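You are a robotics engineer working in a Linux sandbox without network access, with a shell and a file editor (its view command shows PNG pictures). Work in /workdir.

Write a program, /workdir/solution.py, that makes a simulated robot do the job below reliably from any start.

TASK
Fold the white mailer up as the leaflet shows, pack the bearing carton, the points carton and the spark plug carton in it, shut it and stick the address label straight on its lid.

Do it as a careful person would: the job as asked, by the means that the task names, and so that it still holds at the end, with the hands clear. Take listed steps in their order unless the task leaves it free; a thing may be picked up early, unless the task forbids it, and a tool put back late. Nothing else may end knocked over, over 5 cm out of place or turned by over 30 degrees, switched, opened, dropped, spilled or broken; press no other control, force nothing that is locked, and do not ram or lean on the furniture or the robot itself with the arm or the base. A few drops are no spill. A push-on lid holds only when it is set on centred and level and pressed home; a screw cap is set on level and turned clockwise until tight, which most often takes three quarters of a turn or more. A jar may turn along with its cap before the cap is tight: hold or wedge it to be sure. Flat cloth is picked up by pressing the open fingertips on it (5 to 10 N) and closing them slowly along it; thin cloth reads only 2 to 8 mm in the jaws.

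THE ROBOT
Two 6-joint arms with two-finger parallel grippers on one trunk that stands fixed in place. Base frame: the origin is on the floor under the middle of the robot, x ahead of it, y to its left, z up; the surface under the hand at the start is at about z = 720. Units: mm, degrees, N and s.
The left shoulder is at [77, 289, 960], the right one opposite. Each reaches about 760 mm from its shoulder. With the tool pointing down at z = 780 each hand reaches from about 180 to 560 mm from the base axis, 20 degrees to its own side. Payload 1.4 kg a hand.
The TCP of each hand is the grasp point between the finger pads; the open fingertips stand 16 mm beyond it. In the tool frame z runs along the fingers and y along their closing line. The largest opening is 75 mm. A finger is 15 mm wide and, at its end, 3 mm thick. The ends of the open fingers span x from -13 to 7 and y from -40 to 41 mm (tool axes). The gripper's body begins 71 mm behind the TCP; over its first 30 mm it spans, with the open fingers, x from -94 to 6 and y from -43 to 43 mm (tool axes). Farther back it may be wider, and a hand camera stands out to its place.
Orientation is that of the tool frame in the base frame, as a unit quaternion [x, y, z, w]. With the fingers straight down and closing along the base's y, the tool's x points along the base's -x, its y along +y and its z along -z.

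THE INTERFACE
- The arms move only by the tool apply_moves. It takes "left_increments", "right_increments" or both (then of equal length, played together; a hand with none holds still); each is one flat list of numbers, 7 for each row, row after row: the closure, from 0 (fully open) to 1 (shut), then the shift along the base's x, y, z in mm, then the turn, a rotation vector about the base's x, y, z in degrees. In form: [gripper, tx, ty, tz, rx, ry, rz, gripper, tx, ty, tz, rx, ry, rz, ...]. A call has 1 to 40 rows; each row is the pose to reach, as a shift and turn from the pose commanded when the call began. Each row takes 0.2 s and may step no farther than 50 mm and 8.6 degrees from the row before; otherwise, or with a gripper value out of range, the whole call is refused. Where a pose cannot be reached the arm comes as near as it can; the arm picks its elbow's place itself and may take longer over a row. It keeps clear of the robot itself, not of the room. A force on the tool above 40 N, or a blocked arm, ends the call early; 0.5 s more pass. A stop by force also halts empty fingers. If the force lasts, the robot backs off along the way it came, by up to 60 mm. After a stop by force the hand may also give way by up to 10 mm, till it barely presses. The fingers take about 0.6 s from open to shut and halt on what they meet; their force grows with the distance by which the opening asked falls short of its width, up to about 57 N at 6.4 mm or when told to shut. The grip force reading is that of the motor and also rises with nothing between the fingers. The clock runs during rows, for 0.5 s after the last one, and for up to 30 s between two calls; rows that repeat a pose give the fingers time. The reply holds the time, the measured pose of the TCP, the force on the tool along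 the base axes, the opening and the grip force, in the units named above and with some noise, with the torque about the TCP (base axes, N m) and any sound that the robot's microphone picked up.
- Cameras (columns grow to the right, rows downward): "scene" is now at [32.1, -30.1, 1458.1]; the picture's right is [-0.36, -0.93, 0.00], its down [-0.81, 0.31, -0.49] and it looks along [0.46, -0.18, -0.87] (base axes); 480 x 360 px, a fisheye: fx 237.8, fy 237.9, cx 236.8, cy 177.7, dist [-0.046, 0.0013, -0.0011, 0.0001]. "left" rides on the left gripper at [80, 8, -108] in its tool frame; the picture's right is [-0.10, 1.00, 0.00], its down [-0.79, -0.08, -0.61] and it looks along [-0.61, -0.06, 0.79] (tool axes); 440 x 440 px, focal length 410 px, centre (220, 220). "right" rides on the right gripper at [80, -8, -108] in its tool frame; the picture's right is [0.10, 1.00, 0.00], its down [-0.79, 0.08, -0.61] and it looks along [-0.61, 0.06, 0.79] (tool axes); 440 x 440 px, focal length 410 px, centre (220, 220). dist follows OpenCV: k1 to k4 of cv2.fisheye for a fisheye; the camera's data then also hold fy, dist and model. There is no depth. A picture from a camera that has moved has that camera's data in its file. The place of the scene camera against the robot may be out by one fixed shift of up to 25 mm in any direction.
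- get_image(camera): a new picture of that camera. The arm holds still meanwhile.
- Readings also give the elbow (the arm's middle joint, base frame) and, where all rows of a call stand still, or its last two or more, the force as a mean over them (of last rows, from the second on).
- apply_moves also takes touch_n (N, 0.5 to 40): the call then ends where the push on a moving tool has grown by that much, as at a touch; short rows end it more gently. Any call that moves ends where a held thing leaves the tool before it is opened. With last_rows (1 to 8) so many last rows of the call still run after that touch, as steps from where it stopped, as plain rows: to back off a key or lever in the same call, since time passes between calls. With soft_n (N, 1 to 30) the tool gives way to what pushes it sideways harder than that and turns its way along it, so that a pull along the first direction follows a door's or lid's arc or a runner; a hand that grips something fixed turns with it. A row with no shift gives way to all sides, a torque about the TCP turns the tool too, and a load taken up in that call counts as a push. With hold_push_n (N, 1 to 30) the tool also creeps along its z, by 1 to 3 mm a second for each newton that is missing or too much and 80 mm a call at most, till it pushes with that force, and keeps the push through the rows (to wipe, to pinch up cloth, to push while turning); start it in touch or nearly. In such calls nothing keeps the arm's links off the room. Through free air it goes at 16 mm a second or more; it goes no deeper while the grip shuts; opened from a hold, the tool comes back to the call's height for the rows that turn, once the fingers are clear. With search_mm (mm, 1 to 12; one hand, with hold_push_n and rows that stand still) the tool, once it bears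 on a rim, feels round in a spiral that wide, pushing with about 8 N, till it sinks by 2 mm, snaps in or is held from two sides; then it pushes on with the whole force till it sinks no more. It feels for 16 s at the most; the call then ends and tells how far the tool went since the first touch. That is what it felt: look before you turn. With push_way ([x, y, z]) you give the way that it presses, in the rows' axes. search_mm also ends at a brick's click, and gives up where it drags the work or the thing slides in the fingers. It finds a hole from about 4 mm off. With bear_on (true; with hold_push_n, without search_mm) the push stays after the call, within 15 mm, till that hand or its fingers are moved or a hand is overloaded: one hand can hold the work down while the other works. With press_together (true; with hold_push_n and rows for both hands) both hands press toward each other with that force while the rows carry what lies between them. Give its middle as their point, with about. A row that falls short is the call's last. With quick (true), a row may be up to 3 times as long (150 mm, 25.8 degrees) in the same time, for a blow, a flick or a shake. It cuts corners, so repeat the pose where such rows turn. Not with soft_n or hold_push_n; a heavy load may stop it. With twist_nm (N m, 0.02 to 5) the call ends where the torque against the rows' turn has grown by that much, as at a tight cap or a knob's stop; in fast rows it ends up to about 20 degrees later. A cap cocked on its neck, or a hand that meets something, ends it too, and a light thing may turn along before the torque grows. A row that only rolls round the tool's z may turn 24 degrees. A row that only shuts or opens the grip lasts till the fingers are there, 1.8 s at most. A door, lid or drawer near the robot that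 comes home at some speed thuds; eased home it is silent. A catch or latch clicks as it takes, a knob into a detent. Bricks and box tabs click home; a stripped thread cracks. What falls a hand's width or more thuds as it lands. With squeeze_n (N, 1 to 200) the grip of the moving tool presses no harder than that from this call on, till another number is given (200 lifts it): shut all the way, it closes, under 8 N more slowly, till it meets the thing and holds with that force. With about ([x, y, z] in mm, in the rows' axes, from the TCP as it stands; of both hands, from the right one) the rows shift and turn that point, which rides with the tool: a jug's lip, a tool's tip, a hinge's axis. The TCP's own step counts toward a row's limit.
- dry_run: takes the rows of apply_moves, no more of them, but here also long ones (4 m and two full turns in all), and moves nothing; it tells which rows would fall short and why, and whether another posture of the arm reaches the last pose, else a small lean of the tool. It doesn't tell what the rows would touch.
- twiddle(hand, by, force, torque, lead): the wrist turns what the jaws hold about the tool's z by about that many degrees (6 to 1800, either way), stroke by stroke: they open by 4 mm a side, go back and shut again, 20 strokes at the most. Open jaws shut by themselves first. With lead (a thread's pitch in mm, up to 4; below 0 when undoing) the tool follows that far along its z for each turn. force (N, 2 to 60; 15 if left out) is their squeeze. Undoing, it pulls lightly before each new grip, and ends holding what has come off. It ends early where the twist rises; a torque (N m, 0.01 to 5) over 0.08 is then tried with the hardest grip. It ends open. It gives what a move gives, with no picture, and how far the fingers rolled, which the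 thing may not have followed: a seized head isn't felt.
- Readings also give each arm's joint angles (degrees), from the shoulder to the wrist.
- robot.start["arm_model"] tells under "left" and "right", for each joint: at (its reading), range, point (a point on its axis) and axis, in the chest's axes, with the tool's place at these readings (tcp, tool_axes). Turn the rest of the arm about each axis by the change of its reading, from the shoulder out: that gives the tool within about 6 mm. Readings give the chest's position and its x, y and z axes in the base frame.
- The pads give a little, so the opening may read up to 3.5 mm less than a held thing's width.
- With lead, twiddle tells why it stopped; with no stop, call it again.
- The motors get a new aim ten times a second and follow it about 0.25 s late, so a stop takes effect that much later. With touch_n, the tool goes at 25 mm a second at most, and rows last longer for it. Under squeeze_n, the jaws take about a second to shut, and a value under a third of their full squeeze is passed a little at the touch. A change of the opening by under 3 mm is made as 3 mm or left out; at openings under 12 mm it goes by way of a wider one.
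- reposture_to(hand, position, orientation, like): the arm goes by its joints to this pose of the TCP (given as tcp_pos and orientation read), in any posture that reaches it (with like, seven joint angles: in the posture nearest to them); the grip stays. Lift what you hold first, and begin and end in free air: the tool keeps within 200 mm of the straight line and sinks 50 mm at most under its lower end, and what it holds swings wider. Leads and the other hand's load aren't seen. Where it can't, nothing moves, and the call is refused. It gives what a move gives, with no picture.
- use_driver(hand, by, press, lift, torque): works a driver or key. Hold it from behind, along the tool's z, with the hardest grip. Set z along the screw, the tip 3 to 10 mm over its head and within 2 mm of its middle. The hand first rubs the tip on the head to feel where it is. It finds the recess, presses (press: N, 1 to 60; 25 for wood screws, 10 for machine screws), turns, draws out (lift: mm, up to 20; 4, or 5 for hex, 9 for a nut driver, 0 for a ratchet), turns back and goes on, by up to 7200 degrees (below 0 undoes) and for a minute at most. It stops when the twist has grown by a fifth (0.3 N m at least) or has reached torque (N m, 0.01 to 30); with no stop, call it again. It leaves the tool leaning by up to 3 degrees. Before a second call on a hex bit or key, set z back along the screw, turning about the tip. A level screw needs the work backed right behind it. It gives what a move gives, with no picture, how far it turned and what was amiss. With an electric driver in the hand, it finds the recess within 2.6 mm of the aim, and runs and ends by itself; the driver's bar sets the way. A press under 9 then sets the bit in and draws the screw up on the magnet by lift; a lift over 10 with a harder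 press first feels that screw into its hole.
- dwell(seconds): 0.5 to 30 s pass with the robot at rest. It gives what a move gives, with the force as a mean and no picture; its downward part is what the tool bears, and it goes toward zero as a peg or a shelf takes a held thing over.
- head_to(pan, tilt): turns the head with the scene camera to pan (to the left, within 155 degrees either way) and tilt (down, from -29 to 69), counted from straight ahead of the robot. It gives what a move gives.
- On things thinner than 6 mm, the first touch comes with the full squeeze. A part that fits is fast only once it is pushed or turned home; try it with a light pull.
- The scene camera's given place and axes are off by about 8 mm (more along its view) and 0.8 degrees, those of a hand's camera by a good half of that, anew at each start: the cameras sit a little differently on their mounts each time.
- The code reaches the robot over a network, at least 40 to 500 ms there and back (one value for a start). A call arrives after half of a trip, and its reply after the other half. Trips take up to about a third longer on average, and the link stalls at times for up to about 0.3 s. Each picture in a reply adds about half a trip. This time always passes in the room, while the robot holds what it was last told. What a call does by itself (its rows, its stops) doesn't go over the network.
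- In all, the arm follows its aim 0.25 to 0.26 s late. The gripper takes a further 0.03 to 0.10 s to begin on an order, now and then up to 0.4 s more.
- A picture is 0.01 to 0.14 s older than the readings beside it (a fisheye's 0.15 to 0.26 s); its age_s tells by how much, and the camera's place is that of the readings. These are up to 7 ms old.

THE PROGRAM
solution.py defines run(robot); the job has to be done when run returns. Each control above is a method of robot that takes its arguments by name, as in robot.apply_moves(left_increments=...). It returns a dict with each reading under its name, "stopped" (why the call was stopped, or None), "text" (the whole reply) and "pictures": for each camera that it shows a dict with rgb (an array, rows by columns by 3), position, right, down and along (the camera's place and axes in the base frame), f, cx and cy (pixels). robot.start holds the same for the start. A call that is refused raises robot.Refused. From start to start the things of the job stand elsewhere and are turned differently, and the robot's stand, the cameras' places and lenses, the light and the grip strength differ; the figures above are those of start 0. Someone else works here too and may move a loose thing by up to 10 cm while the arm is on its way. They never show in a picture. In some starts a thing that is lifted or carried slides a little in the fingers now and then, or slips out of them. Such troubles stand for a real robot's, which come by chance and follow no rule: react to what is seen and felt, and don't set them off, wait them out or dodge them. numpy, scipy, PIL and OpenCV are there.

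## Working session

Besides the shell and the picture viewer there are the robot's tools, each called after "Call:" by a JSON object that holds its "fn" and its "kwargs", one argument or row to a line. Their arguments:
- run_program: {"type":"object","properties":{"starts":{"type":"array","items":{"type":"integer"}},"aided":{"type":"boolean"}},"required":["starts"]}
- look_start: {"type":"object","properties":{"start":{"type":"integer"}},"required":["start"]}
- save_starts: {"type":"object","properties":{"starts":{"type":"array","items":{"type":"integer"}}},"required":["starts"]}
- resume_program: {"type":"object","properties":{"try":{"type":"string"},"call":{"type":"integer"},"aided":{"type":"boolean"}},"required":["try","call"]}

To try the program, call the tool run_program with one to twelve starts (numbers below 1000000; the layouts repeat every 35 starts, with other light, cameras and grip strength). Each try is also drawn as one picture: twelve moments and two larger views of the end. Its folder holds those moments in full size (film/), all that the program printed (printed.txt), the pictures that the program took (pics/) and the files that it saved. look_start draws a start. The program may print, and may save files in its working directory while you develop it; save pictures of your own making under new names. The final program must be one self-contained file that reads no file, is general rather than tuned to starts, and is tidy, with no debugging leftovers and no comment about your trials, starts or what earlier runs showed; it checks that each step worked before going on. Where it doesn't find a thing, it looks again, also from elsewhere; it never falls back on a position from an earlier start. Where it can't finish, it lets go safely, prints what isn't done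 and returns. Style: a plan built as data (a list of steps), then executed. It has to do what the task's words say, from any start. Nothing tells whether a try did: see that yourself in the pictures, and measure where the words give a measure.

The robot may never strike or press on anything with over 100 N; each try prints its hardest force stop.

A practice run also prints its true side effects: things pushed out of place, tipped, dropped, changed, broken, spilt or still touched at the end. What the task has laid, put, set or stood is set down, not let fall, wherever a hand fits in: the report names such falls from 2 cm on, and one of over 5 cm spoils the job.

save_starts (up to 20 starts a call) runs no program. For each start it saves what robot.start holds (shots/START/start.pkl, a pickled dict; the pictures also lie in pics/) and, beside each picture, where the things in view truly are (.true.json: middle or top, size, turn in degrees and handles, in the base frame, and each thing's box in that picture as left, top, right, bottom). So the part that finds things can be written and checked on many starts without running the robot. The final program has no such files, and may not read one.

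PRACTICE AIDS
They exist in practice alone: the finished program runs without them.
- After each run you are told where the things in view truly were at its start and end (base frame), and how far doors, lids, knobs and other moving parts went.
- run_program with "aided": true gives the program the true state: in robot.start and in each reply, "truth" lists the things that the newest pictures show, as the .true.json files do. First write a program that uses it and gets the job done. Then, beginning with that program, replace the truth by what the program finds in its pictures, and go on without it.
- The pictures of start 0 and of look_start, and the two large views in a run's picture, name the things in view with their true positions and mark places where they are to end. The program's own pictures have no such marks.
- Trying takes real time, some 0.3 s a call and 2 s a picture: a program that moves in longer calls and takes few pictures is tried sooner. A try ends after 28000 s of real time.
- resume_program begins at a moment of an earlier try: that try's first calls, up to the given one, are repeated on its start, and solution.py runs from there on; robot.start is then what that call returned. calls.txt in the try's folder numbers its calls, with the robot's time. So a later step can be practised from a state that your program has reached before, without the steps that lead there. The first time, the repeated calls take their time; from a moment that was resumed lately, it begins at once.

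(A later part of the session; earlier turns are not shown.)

```bash
cd /workdir && cat src/f_fold.py src/g_lid.py; cat dev/full.py; cat dev/build.sh dev/m.sh
```

```text
# ---------------------------------------------------------------- folding

OUT, BACK = np.array([-1.0, 0, 0]), np.array([0, 1.0, 0])


def prise(job, arm, panel, reach, along, lean, camera, angle, squeeze, press):
    """Lifts a panel's edge off the table: one finger stands behind its crease, the other closes on its edge."""
    hinge, behind = crease(panel, {}), 9
    span = min(reach + behind + 10, OPEN + 4)

    def pose(a, span=None, height=0):
        chord = np.array([reach * cos(a) + behind, reach * sin(a) - CARD])
        return (hinge @ shift(-behind, along, CARD / 2 + height + 5 * abs(sin(lean)))
                @ ry(-np.degrees(np.arctan2(chord[1], chord[0])))
                @ tool(((span or np.linalg.norm(chord)) / 2, 0, 0), (0, sin(lean), -cos(lean)), (0, camera, 0)))

    def push(down, lift):
        standing = rotate(hinge, (0, (down - lift) * sin(lean / 3.5), -down))
        return np.r_[standing + lift * UP, np.cross(rotate(hinge, (-(reach + behind) / 2, 0, 0)), standing - lift * UP)]

    job.swing(arm, Way(pose(0, span, 80), span - 4))
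    job.move(arm, pose(0, span, 8))
    job.rig.settle(arm)
    job.move(arm, pose(0, span), Way(push=push(press / 1.6, -press / 5.5)), speed=25)
    job.move(arm, Way(pose(0, reach + behind + 3), reach + behind - 4), speed=25, squeeze_n=squeeze)
    job.rig.grip(arm, 0, squeeze)
    job.move(arm, *[Way(pose(a), push=push(press, 3)) for a in steps(0, angle, 6)], speed=25)
    job.rig.wait(8)
    #@ brief(job,'prised',arm,'','fW','Llidwing','LinW','LWtop','RinW','RWtop')
    job.move(arm, Way(push=push(8, 0)), speed=50)
    job.rig.grip(arm, span - 4)
    job.move(arm, SLACK, pose(angle * 0.75, span, 12), pose(angle / 3, span, 60), speed=50)


def prise_side(job, arm):
    prise(job, arm, "left inner", 59.2, 0, -20, 1, 44, squeeze=11, press=22)
    #@ brief(job,'side prised',arm,'scene','LinW','LWtop','RinW','RWtop')


def hold_down(job, arm, point, width, lean, force=19):
    """Holds the mailer down at a point of its floor with a hand whose fingers run down along lean."""
    along = np.r_[lean, -np.sqrt(1 - np.dot(lean, lean))]
    aside = -unit(np.r_[lean, 0])
    pose = lambda height, back=0: tool(np.r_[point, height] + back * aside, along, aside)
    job.swing(arm, Way(pose(100, 20), width))
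    job.move(arm, pose(55), pose(14, -6))
    job.rig.settle(arm)
    job.move(arm, pose(5), Way(push=force * np.r_[0.4 * along[:2], -1]), speed=40)
    return lambda: job.move(arm, SLACK, pose(20, 3), pose(70, 40), pose(120, 55), shift(x=-210) @ pose(130, 55))


def shove(job, arm, place):
    """Slides the mailer to a new place by its standing front wall."""
    jaws = lambda height=0: shift(-35, -62, 36 + height) @ heading(0, 75, 180)
    job.swing(arm, Way(jaws(80), 40))
    job.move(arm, jaws())
    job.rig.settle(arm)
    job.rig.grip(arm, 0, 20)
    job.frame = place
    job.move(arm, jaws(), speed=50)
    job.rig.settle(arm)
    job.rig.grip(arm, 40)
    job.move(arm, jaws(80))


def holding(x, height=0.0):
    """Shut fingers on the floor of a mailer whose front and back walls stand."""
    return shift(x, 0, 3 + height) @ heading(60, 57, 150)


def hold_floor(job, arm, x):
    job.move(arm, Way(holding(x, 10), 0, (0, 0, 0)))
    job.rig.settle(arm)
    job.move(arm, holding(x), Way(push=(1, 1, -17)), speed=40)


def fold_front(job, top=155):
    arm, hinge = job.left, crease("front", {})
    #@ job.assume={}
    prise(job, arm, "front", 61, -45, 0, -1, 28, squeeze=11, press=26)

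    def fork(a, out=0, height=0):
        tilt = np.interp(a, (15, 70), (30, 14))
        along = unit((-sin(tilt), np.clip((a - 20) / 160, 0, 0.7), -cos(tilt)))
        point = apply(ry(-a), (61, -45, -1.4)) + 11 * along if a < 90 - tilt else apply(ry(-a), (50, -45, -1.4))
        return hinge @ by_finger(tool(point + [out, 0, height], along, (0, -1, 0)), (1, 0, 0), 24)

    inward = lambda a, force: rotate(hinge @ ry(-a), force * UP)
    job.move(arm, Way(fork(11, 16, 60), 24))
    release = hold_down(job, job.right, (-50, 55), OPEN, (sin(42), 0))
    job.move(arm, fork(11, 16))
    job.rig.settle(arm)
    job.move(arm, fork(11), Way(fork(20), push=inward(20, 3.5)), speed=30)
    #@ job.assume=lambda s:{'front':20+s*(top-20)}; TOUCH.add('front')
    job.follow(arm, *[Way(fork(a), push=inward(a, np.interp(a, (20, 140), (3.5, 5.5)))) for a in (*steps(20, top, 10), top)], most=8)
    #@ brief(job,'front',arm,'left','fW')
    job.rig.wait(10)
    #@ job.assume=lambda s:{'front':top-s*(top-80)}
    job.move(arm, *[Way(fork(a), push=(0, 0, 0)) for a in steps(top, 80, 12)], speed=60)
    #@ job.assume={'front':93}
    job.move(arm, fork(80, height=70))
    release()
    #@ brief(job,'front done',arm,'scene','fW')


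def fold_back(job, top=155):
    """The back wall has no free edge, so it is raised by the lid's left wing."""
    arm, helper = job.left, job.right
    #@ job.assume={'front':93}; TOUCH.update(['left wing','lid']); K=('fW','bW','lid','Llidwing')
    prise(job, arm, "left wing", 52.2, -186, -38, 1, 40, squeeze=8, press=18)
    #@ brief(job,'wing',arm,'',*K); true_frame(job)

    def angles(a):
        return {"back": a, "left wing": np.interp(a, (0, 45, 90, 125), (28, 22, 10, -12)),
                "lid": np.interp(a, (0, 15, 45, 60, 138, 165), (0, 11, 11, 7, 7, -30))}

    def jaws(a, point, dip, skew, width):
        """The jaws round the wing, with the lower finger's tip at a point of the lid's frame."""
        lid = folded("lid", angles(a))
        along = rotate(lid, (cos(skew) * cos(dip), sin(skew), -cos(skew) * sin(dip)))
        normal = rotate(lid, (sin(dip), 0, cos(dip)))
        return by_finger(tool(apply(lid, point), along, np.cross(along, normal)), -normal, width - 3)

    def fork(a):
        x, y, z, dip, skew, width = (np.interp(a, (4, 15, 35, 56), values) for values in (
            (-92, -90, -90, -90), (198, 196, 190, 184), (-6, -4, -3, -2), (38, 32, 24, 22), (20, 15, 0, -22), (28, 22, 16, 14)))
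        return Way(jaws(a, (x, y, z), dip, skew, width), width, rotate(rx(a), 2.8 * UP))

    pinch = lambda a, dip=None: jaws(a, (-90, 184, -1), angles(a)["left wing"] if dip is None else dip, -22, 3)

    def raised(a):
        radial = rotate(rx(a + 4), BACK)
        return Way(pinch(a), 0, rotate(rx(a + 4), 3.2 * UP) - np.interp(a, (56, 75, 95), (0, 2, 11)) * radial, loose=radial)

    def lowered(a, share=1.0, dip=None):
        return Way(pinch(a, dip), 0, share * np.array([0, -0.8, -np.interp(a, (100, 138), (11, 7))]), loose=UP)

    release = hold_down(job, helper, (5, 0), OPEN, (0, sin(38)))
    #@ job.assume={'front':93,'left wing':14}
    entry = [jaws(0, (x, y, z), dip, 20, 30) for x, y, z, dip in (
        (-156, 184, 2.5, 50), (-134, 186, 2.5, 48), (-122, 188, 2.5, 46), (-114, 190, 3, 42), (-106, 193, 4, 40),
        (-99, 196, 5, 38), (-94, 198, 6, 38))]
    job.swing(arm, Way(shift(z=60) @ entry[0], 30))
    job.move(arm, shift(z=3) @ entry[0])
    job.rig.settle(arm)
    job.move(arm, *entry[:2], speed=30)
    #@ brief(job,'under',arm,'left',*K); job.assume=None
    job.follow(arm, *entry[2:], speed=40)
    #@ job.assume=lambda s:{'front':93,**angles(56*s)}
    job.follow(arm, *map(fork, [*steps(0, 16, 4), *steps(16, 56, 7)]), most=5)
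    #@ job.assume={'front':93,**angles(56)}
    job.move(arm, Way(pinch(56), 8), speed=40)
    job.rig.grip(arm, 0, 30)
    arm.extra = np.zeros(3)
    #@ brief(job,'pinch',arm,'',*K); job.assume=lambda s:{'front':93,**angles(56+39*s)}
    job.follow(arm, *map(raised, steps(56, 95, 7)), most=2)
    #@ job.assume={'front':93,**angles(95)}
    release()
    #@ job.assume=lambda s:{'front':93,**angles(95+43*s)}
    job.follow(arm, *map(lowered, steps(95, 138, 6.5)), most=2)
    #@ brief(job,'138',arm,'',*K); job.assume={'front':93,**angles(138)}

    def presser(a, force=0, height=0):
        point = apply(folded("back", {"back": a}), (-45, 61.5 + 46, -1 - height))
        return Way(tool(point, (sin(35), -0.15, -cos(35)), OUT), 0, force * unit((0, -0.5 * sin(a), -1)))

    job.swing(helper, Way(shift(-110, 0, 60) @ presser(138, height=40).tip, 0))
    job.move(helper, presser(138, height=25))
    job.move(helper, presser(138, 5), speed=40)
    #@ job.assume=lambda s:{'front':93,**angles(138+(top-138)*s)}; TOUCH.add('back')
    job.rig.follow(job.placed({arm: [Way(pinch(a), push=(0, 0, np.interp(a, (138, 155), (-4, 2)))) for a in steps(138, top, 5)],
                               helper: [presser(a, 11) for a in steps(138, top, 5)]}), most=6)
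    job.rig.wait(10)
    #@ brief(job,'pressed',helper,'scene',*K); job.assume=lambda s:{'front':93,**angles(top+(138-top)*s)}
    job.rig.move(job.placed({arm: [lowered(138)], helper: [presser(138)]}), speed=40)
    #@ job.assume={'front':93,**angles(138)}
    job.move(helper, presser(138, height=25), shift(-170, 0, 80) @ presser(138, height=25).tip)
    #@ job.assume=lambda s:{'front':93,**angles(138-48*s)}
    job.move(arm, lowered(125, 0.7, -8), lowered(110, 0.5, -4), lowered(100, 0.3, -2), lowered(92, 0.2, 0), speed=60)
    #@ brief(job,'returned',arm,'',*K); job.assume={'front':93,'back':92}
    job.move(arm, SLACK)
    job.rig.grip(arm, 26)
    job.draw_back(arm, 75, speed=60)
    #@ brief(job,'back done',arm,'scene',*K)


STANDING = {"front": 90, "back": 90}


EAR_SWEEPS = {      # the ear's angle, and the fingers' heading as they push it
    "left back ear": ((-40, 5, 42, 75), (20, -5, 40, 75), (50, 10, 38, 90), (80, 28, 32, 102), (135, 48, 30, 118), (165, 58, 30, 132)),
    "left front ear": ((-65, 50, 65, 70), (-10, 60, 58, 70), (50, 32, 52, 45), (110, 2, 55, 15), (165, -28, 50, -28))}


def fold_ear(job, arm, name, first, top=165):
    """Sweeps an ear into the mailer with shut fingers."""
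    def stick(a, back=0):
        point = apply(folded(name, {**STANDING, name: a}), (-141, 92 if "back" in name else -92, -5))
        return shift(*point) @ heading(*between(a, EAR_SWEEPS[name])) @ shift(z=-back)

    #@ K=('LfE','LbE','RfE','RbE','bW','fW'); sd=arm.name; nm=name.replace('left',sd); TOUCH.add(nm); base=dict(job.assume)
    job.move(arm, Way(stick(first, 60), 0), stick(first))
    #@ job.assume=lambda s:{**base,nm:max(base[nm],first+s*(top-first))}
    job.follow(arm, *map(stick, steps(first, top, 15)), most=3)
    job.rig.wait(8)
    #@ brief(job,name[5:],arm,arm.name,*K); job.assume=lambda s:{**base,nm:max(95,top-s*(top-70))}
    job.move(arm, *[Way(stick(a), push=(0, 0, 0)) for a in steps(top, 70, 20)])
    #@ job.assume={**base,nm:95}
    job.move(arm, stick(70, 80))


def right_walls(job, arm):
    """Folding the ears pushes the front and back walls out; this pushes them upright again."""
    #@ K=('LfE','LbE','RfE','RbE','bW','fW','lid'); TOUCH.update(['front','back'])
    for sign, facing in ((-1, heading(20, 50, 45)), (1, heading(-3, 40, 52))):
        stick = lambda y, back=0: shift(-88, sign * y, 40) @ facing @ shift(z=-back)
        job.move(arm, stick(82, 90), stick(82))
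        job.move(arm, stick(62), Way(push=(0, -sign * 1.5, 0)), speed=40)
        #@ brief(job,'nudged',arm,'',*K)
        job.move(arm, Way(stick(80), push=(0, 0, 0)), stick(80, 90))
    #@ brief(job,'walls',arm,'',*K)


def fold_side(job, arm):
    """Raises the side wall at the arm's side, rolls it over the ears and clicks its tabs home."""
    def jaws(x, z, tilt, lean, width):
        """The inner finger's tip is at x and z; with a tilt, the outer finger's is lower."""
        T = tool((x, 0, z), (sin(tilt) * cos(lean), sin(lean), -cos(tilt) * cos(lean)), -BACK)
        return T @ shift(0, np.sign(T[:3, 1] @ OUT) * width / 2, 0)

    def pushing(outer, top, inner, reach, force, drag=0.0):
        panel = folded("left inner", {"left outer": outer, "left top": top, "left inner": inner})
        x, _, z = apply(panel, (-171 - reach, 0, -2))
        tilt, lean, width = between(outer, ((0, 45, 0, 0), (20, 42, 2, 0), (50, 35, 14, 20), (90, 25, 28, 52)))
        return Way(jaws(x, z, tilt, lean, width), width, rotate(panel, (-drag, 0, force)))

    def astride(z, force):
        x, tilt = between(z, ((20, -90, 0), (26, -79, 5), (32, -70, 10), (40, -63, 16), (50, -59, 22), (70, -58, 25)))
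        width = (x + 105) / cos(tilt)
        return Way(jaws(x, z, tilt, 28, width), width, (np.interp(z, (25, 55), (0, 3.5)), 0.25 * force, -force))

    def finger():
        return apply(inv(job.frame) @ arm.tip, [(0, -arm.opening / 2, 0), (0, arm.opening / 2, 0)])[:, ::2].dot(
            np.diag([arm.side, 1])).max(0)

    #@ K=[k.replace('L',arm.name[0].upper()) for k in ('LoutW','LWtop','LinW','bW','fW')]; sd=arm.name; TOUCH.update([sd+' inner',sd+' outer',sd+' top'])
    #@ A=lambda f,t,i:{k.replace('left',sd):v for k,v in {**STANDING,'left outer':f,'left top':t,'left inner':i,'left front ear':90,'left back ear':90}.items()}; job.assume=A(0,0,19)
    entry = lambda x, height=0: Way(jaws(x, 4 + height, 45, 0, 0), 0)
    job.move(arm, entry(-245, 80), entry(-245, 4))
    job.rig.settle(arm)
    job.move(arm, entry(-213), speed=40)
    #@ job.assume=lambda s:A(90*s,5,25)
    job.follow(arm, *[pushing(a, 5, 25, np.interp(a, (40, 90), (32, 20)), 2.2) for a in (0, 5, *range(10, 91, 10))], most=4)
    #@ brief(job,'up',arm,'',*K); job.assume=A(90,15,32)
    job.move(arm, pushing(90, 5, 25, 14, 3))
    job.move(job.other(arm), Way(push=(6, 1, -18)))
    for force in np.arange(7, 18, 1.5):
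        job.move(arm, pushing(90, 15, 32, 14, force, 1.5), speed=30)
        job.rig.wait()
        #@ print(force,finger(),end=' '); brief(job,'',arm,'',*K)
        if finger()[0] > -80 or globals().get("MOCK"):
            break
    else:
        raise Failed("the side wall's top crease doesn't give")
    #@ job.assume=None
    force, z = 5.0, 78.0
    for _ in range(25):
        job.move(arm, astride(z - 7, force), speed=40)
        job.rig.wait()
        sunk, z = z - finger()[1], finger()[1]
        force = np.clip(force + (6 - sunk) / 5, 3, 14)
        #@ print('%.1f'%force,finger(),end=' '); brief(job,'',arm,'',*K)
        if z < 28 or globals().get('MOCK') and _>6:
            break
    #@ brief(job,'rolled',arm,arm.name,*K); save(job,'rolled'+sd)
    job.move(job.other(arm), Way(push=(1, 1, -17)))
    job.rig.wait(6)
    job.move(arm, Way(jaws(-92, 27, 0, 26, 16), 22, (0, 0, 0)), speed=30)
    job.rig.heard = ""
    job.rig.grip(arm, 0)
    job.rig.grip(arm, 7)
    for force in (8, 14, 20, 24, 28):
        job.move(arm, Way(jaws(-92, 24, 0, 26, 16), push=(0, 0.25 * force, -force)), speed=40)
        job.rig.wait()
        #@ brief(job,'down%d'%force,arm,'',*K)
        if "click" in job.rig.heard:
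            break
    job.move(arm, SLACK)
    job.rig.grip(arm, 30)
    job.draw_back(arm, 90)
    #@ brief(job,'side done',arm,'scene',*K)


# ---------------------------------------------------------------- the lid

TRAY = {**STANDING, **{side + part: angle for side in ("left ", "right ") for part, angle in (
    ("front ear", 90), ("back ear", 90), ("outer", 90), ("top", 80), ("inner", 100))}}


def hold_side(job, arm):
    """Holds the mailer by its side wall."""
    jaws = lambda height=0: shift(-99.5, -26, 44 + height) @ heading(90, 45, 180)
    job.swing(arm, Way(jaws(70), 40))
    job.move(arm, jaws())
    job.rig.settle(arm)
    job.rig.grip(arm, 0)
    job.move(arm, Way(push=(0, 0, -12)))

    def release():
        job.move(arm, SLACK)
        job.rig.grip(arm, 40)
        job.move(arm, jaws(70))
    return release


def at_flap(panel, lid, angle, point, slant, camera, tilt=0):
    """Jaws either side of a flap's plane, at a point of its crease's frame; they point at the crease, but for slant."""
    return crease(panel, {**TRAY, "lid": lid}) @ ry(-angle) @ shift(*point) @ ry(-tilt) @ tool(
        (0, 0, 0), (-cos(slant), sin(slant), 0), (camera * sin(slant), camera * cos(slant), 0))


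def turn_flap(job, arm, panel, along, slant, moment, lids):
    """Turns the tuck or a wing in between the fingers, while the lid goes through the given angles."""
    def turned(a, share):
        lid = np.interp(a, (0, 105), lids)
        tip, hinge = at_flap(panel, lid, a, (26, along, 0), slant, 1), crease(panel, {**TRAY, "lid": lid})
        force = 0 * UP if "wing" in panel else rotate(rx(lid), BACK) * (moment + 4 * (lids[0] - lid)) / 120
        torque = -hinge[:3, 1] * moment - np.cross(tip[:3, 3] - apply(hinge, (0, along, 0)), force)
        return Way(tip, 0, share * np.r_[force, torque])

    #@ nm=panel.replace('left',arm.name); K=('lid','tuck','Llidwing','Rlidwing','fW','bW'); base={**job.assume}; job.assume=base; TOUCH.add(nm)
    start = at_flap(panel, 0, lids[0], (26, along, 0), slant, 1)
    job.swing(arm, Way(start @ shift(z=-80), 50))
    job.move(arm, start)
    job.rig.settle(arm)
    job.move(arm, Way(turned(0, 0).tip, 20), speed=60)
    job.rig.grip(arm, 0)
    #@ brief(job,'pinched',arm,arm.name,*K); job.assume=lambda s:{**base,nm:105*s,'lid':np.interp(s,(0,1),lids)}
    job.follow(arm, *[turned(a, min(1, a / 30)) for a in steps(0, 105, 10)], most=3)
    job.rig.wait(8)
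    #@ brief(job,'turned',arm,'scene',*K); job.assume=lambda s:{**base,nm:105-40*s,'lid':np.interp(105-40*s,(0,105),lids)}
    job.move(arm, *[turned(a, (a - 65) / 40) for a in steps(105, 65, 10)])
    #@ job.assume=job.assume(1)
    job.rig.grip(arm, 24)
    job.draw_back(arm, 70)
    #@ brief(job,'let go',arm,'',*K)


def flatten_flap(job, arm, panel, along, slant, camera, force, lids, tilt):
    """Squeezes a flap that has been turned in flat against the lid, so that it keeps more than a right angle."""
    def astride(x, width=44):
        lid = np.interp(x, (0, 50), lids[::-1])
        inward = -crease(panel, {**TRAY, "lid": lid})[:3, 0]
        return Way(at_flap(panel, lid, 0, (x, along, width / 2 - 5), slant, camera, tilt * (width - 14) / 30), width,
                   inward * force * np.interp(x, (-25, 0, 25, 35), (0.7, 1, 0.3, 0)))

    #@ nm=panel.replace('left',arm.name); K=('lid','tuck','Llidwing','Rlidwing','fW','bW'); base={**job.assume}; job.assume=base; TOUCH.add(nm)
    job.swing(arm, Way(astride(50).tip @ shift(z=-35), 44))
    job.move(arm, astride(50))
    job.rig.settle(arm)
    #@ brief(job,'before',arm,arm.name,*K); job.assume=lambda s:{**base,nm:65+60*s*s,'lid':np.interp(s,(0,.67),lids)}
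    job.follow(arm, *map(astride, steps(50, -25, 7)), most=6)
    #@ brief(job,'astride',arm,arm.name,*K); job.assume=None
    job.move(arm, astride(-25, 14), speed=30)
    job.rig.grip(arm, 0)
    job.move(arm, SLACK)
    job.rig.wait(10)
    #@ brief(job,'flat',arm,arm.name,*K)
    job.move(arm, Way(astride(-20, 50).tip, 50), at_flap(panel, lids[1], 0, (50, along, 20), slant, camera, tilt), speed=50)
    #@ job.assume={**base,nm:103,'lid':lids[1]/2}; brief(job,'flap done',arm,'scene',*K)


def shut_lid(job, arm):
    """Brings the lid down with one finger on it, while the other keeps the tuck turned in."""
    def jaws(lid, point, tilt, slant, width, finger):
        T = at_flap("tuck", lid, 0, point, slant, 1, tilt)
        return T @ shift(0, -finger * np.sign(T[:3, 1] @ rotate(rx(lid), -BACK)) * width / 2, 0)

    def push(lid, along, onto):
        return rotate(crease("tuck", {**TRAY, "lid": lid}), (-along, 0, onto))

    def tucking(tuck):
        lid, tilt, slant, width, along, onto = between(tuck, (
            (58, -5, 12, -48, 58, 0, 0), (62, 5, 5, -46, 58, 1.5, 0.4), (70, 13, 0, -42, 58, 3, 0.2), (82, 15, -10, -38, 58, 4.5, 0),
            (95, 14, -18, -35, 54, 6, -0.3), (113, 14, -26, -35, 48, 7, -0.8)))
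        point = apply(ry(-tuck), (40, 20, -1.4))
        return Way(jaws(lid, point, tilt, slant, width, 1), width, push(lid, along, onto))

    def astride(lid, width):
        along, onto = between(lid, ((14, 7, 1), (25, 6, 2.4), (45, 4, 2.7), (70, 2, 3)))
        return Way(jaws(lid, (-0.86 * width, 20, -1.4), -26, -35, width, -1), 0, push(lid, along, onto))

    def pressing(lid, depth):
        return Way(jaws(lid, (-depth, 20, -1.4), np.interp(lid, (70, 76, 90), (-26, -40, -57)), -35, 66, -1), 66, push(lid, 0.5, 4))

    #@ K=('lid','tuck','Llidwing','Rlidwing','fW','bW'); base={**TRAY,'tuck':58,'left wing':104,'right wing':104}; job.assume={**base,'lid':-5}; TOUCH.update(['lid','front','tuck'])
    job.swing(arm, Way(shift(-50, 0, 25) @ tucking(58).tip, 58))
    job.move(arm, shift(z=14) @ tucking(58).tip)
    job.rig.settle(arm)
    #@ brief(job,'before',arm,arm.name,*K)
    for tuck in (58, 60, 62, 66, *steps(66, 113, 6), 113):
        #@ job.assume={**base,'lid':np.interp(tuck,(58,62,70),(-5,5,14)),'tuck':tuck}
        job.follow(arm, tucking(tuck), most=3)
        #@ brief(job,'t%d'%tuck,arm,arm.name*int(tuck in(62,113)),*K)
    job.rig.grip(arm, 0, 11)
    job.rig.wait()
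    width = arm.opening if not globals().get('MOCK') else 40
    #@ brief(job,'squeezed',arm,arm.name,*K)
    for lid in steps(14, 70, 5):
        #@ job.assume={**base,'lid':lid,'tuck':114}
        job.follow(arm, astride(lid, width), most=3)
        if gap(arm.tip, arm.wanted)[0] > 25:
            raise Failed('the lid jams')
        #@ brief(job,'a%d'%lid,arm,arm.name*int(lid>60),*K)
    job.move(arm, Way(jaws(70, (-0.86 * width, 20, -1.4), -26, -35, width, -1), width), speed=40, squeeze_n=200)
    for lid in (72, *steps(72, 90, 5)):
        #@ job.assume={**base,'lid':lid,'tuck':np.interp(lid,(70,90),(104,90))}
        job.follow(arm, pressing(lid, 0.86 * width), most=3)
        #@ brief(job,'p%d'%lid,arm,arm.name*int(lid<73),*K)
    for force in (6, 9, 12):
        job.move(arm, Way(push=(0, 0, -force)))
        #@ brief(job,'press',arm,'',*K)
    job.rig.wait(10)
    #@ brief(job,'home',arm,'',*K)
    job.move(arm, SLACK, shift(z=80) @ pressing(90, 0.86 * width).tip, speed=40)
    #@ brief(job,'shut',arm,'scene',*K)


def phase(n): globals().setdefault('PH',[]).append((n,len(MOCKTR)))
def run(robot):
    job=restore(robot,'046_start18','clear'); job.frame=on_table(422,15,-90)
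    rig,L,R=job.rig,job.left,job.right
    job.assume={}
    phase('priseR'); prise_side(job,R); phase(''); job.park(R); phase('priseL'); prise_side(job,L); job.move(L,Way(shift(0,-60,130)@heading(0,90,90)))
    phase('front'); fold_front(job); phase('back')
    fold_back(job); phase(''); job.park(L,R)
    job.assume={**STANDING,'lid':0,'right inner':19,'left inner':19,'left front ear':-42,'right front ear':-42,'left back ear':-14,'right back ear':-14}
    phase('shove'); shove(job,R,job.frame); phase('sideL')
    job.swing(R,Way(holding(-10,10)@shift(z=-130),0))
    hold_floor(job,R,-10)
    job.swing(L,Way(shift(-220, 60, 140) @ heading(10, 45, 70), 0))
    fold_ear(job,L,'left back ear',-38); fold_ear(job,L,'left front ear',-65)
    job.move(R,SLACK,holding(-10,10)); hold_floor(job,R,-40)
    right_walls(job,L)
    fold_side(job,L)
    job.assume={**STANDING,'left outer':90,'left top':80,'left inner':100,'left front ear':90,'left back ear':90,'right front ear':-41,'right back ear':-13,'right inner':19}; A=dict(job.assume)
    phase(''); job.park(L); phase('sideL')
    job.move(R,SLACK,holding(-40,10),holding(-20,10),holding(-20,10)@shift(z=-130)); phase('earsR')
    job.swing(R, shift(-220,50,140)@heading(10,45,70))
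    job.swing(L,Way(holding(-14,10)@shift(z=-130),0)); hold_floor(job,L,-14)
    fold_ear(job,R,'left back ear',-38); fold_ear(job,R,'left front ear',-65); phase('sideR')
    fold_side(job,R); 
    job.move(L,SLACK,holding(-14,10),holding(-14,10)@shift(z=-130)); phase(''); job.park(L,R)
    job.assume=dict(TRAY); phase('flaps')
    away=shift(-220,-40,170)@heading(20,60,180)
    job.swing(L,away); job.swing(R,away)
    release=hold_side(job,R)
    turn_flap(job,L,'left wing',-205,33,160,(0,0)); flatten_flap(job,L,'left wing',-190,35,-1,4.5,(0,0),0); job.swing(L,away); release(); job.swing(R,away)
    release=hold_side(job,L)
    turn_flap(job,R,'left wing',-205,33,160,(0,0)); flatten_flap(job,R,'left wing',-190,35,-1,4.5,(0,0),0)
    turn_flap(job,R,'tuck',65,-14,280,(15,-28)); job.swing(R,away); release(); job.swing(L,away)
    phase('lid'); shut_lid(job,R); phase('')
#!/bin/bash
cd /workdir; cat src/*.py dev/devlib.py dev/shape.py $1 | sed -E 's/^( *)#@ /\1/' > solution.py; python3 -m py_compile solution.py
#!/bin/bash
cd /workdir; dev/build.sh ${1:-dev/x.py} && python3 dev/mock.py 45 | grep -v '^[0-9]' | sed -E 's/\[[lr] (left|right) (outer|inner|top|front ear):f[12]@[0-9]* -?[0-9]\]//g; s/\[[lr] front:f[12]@37 6\]//' | grep -v ': *$'
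```

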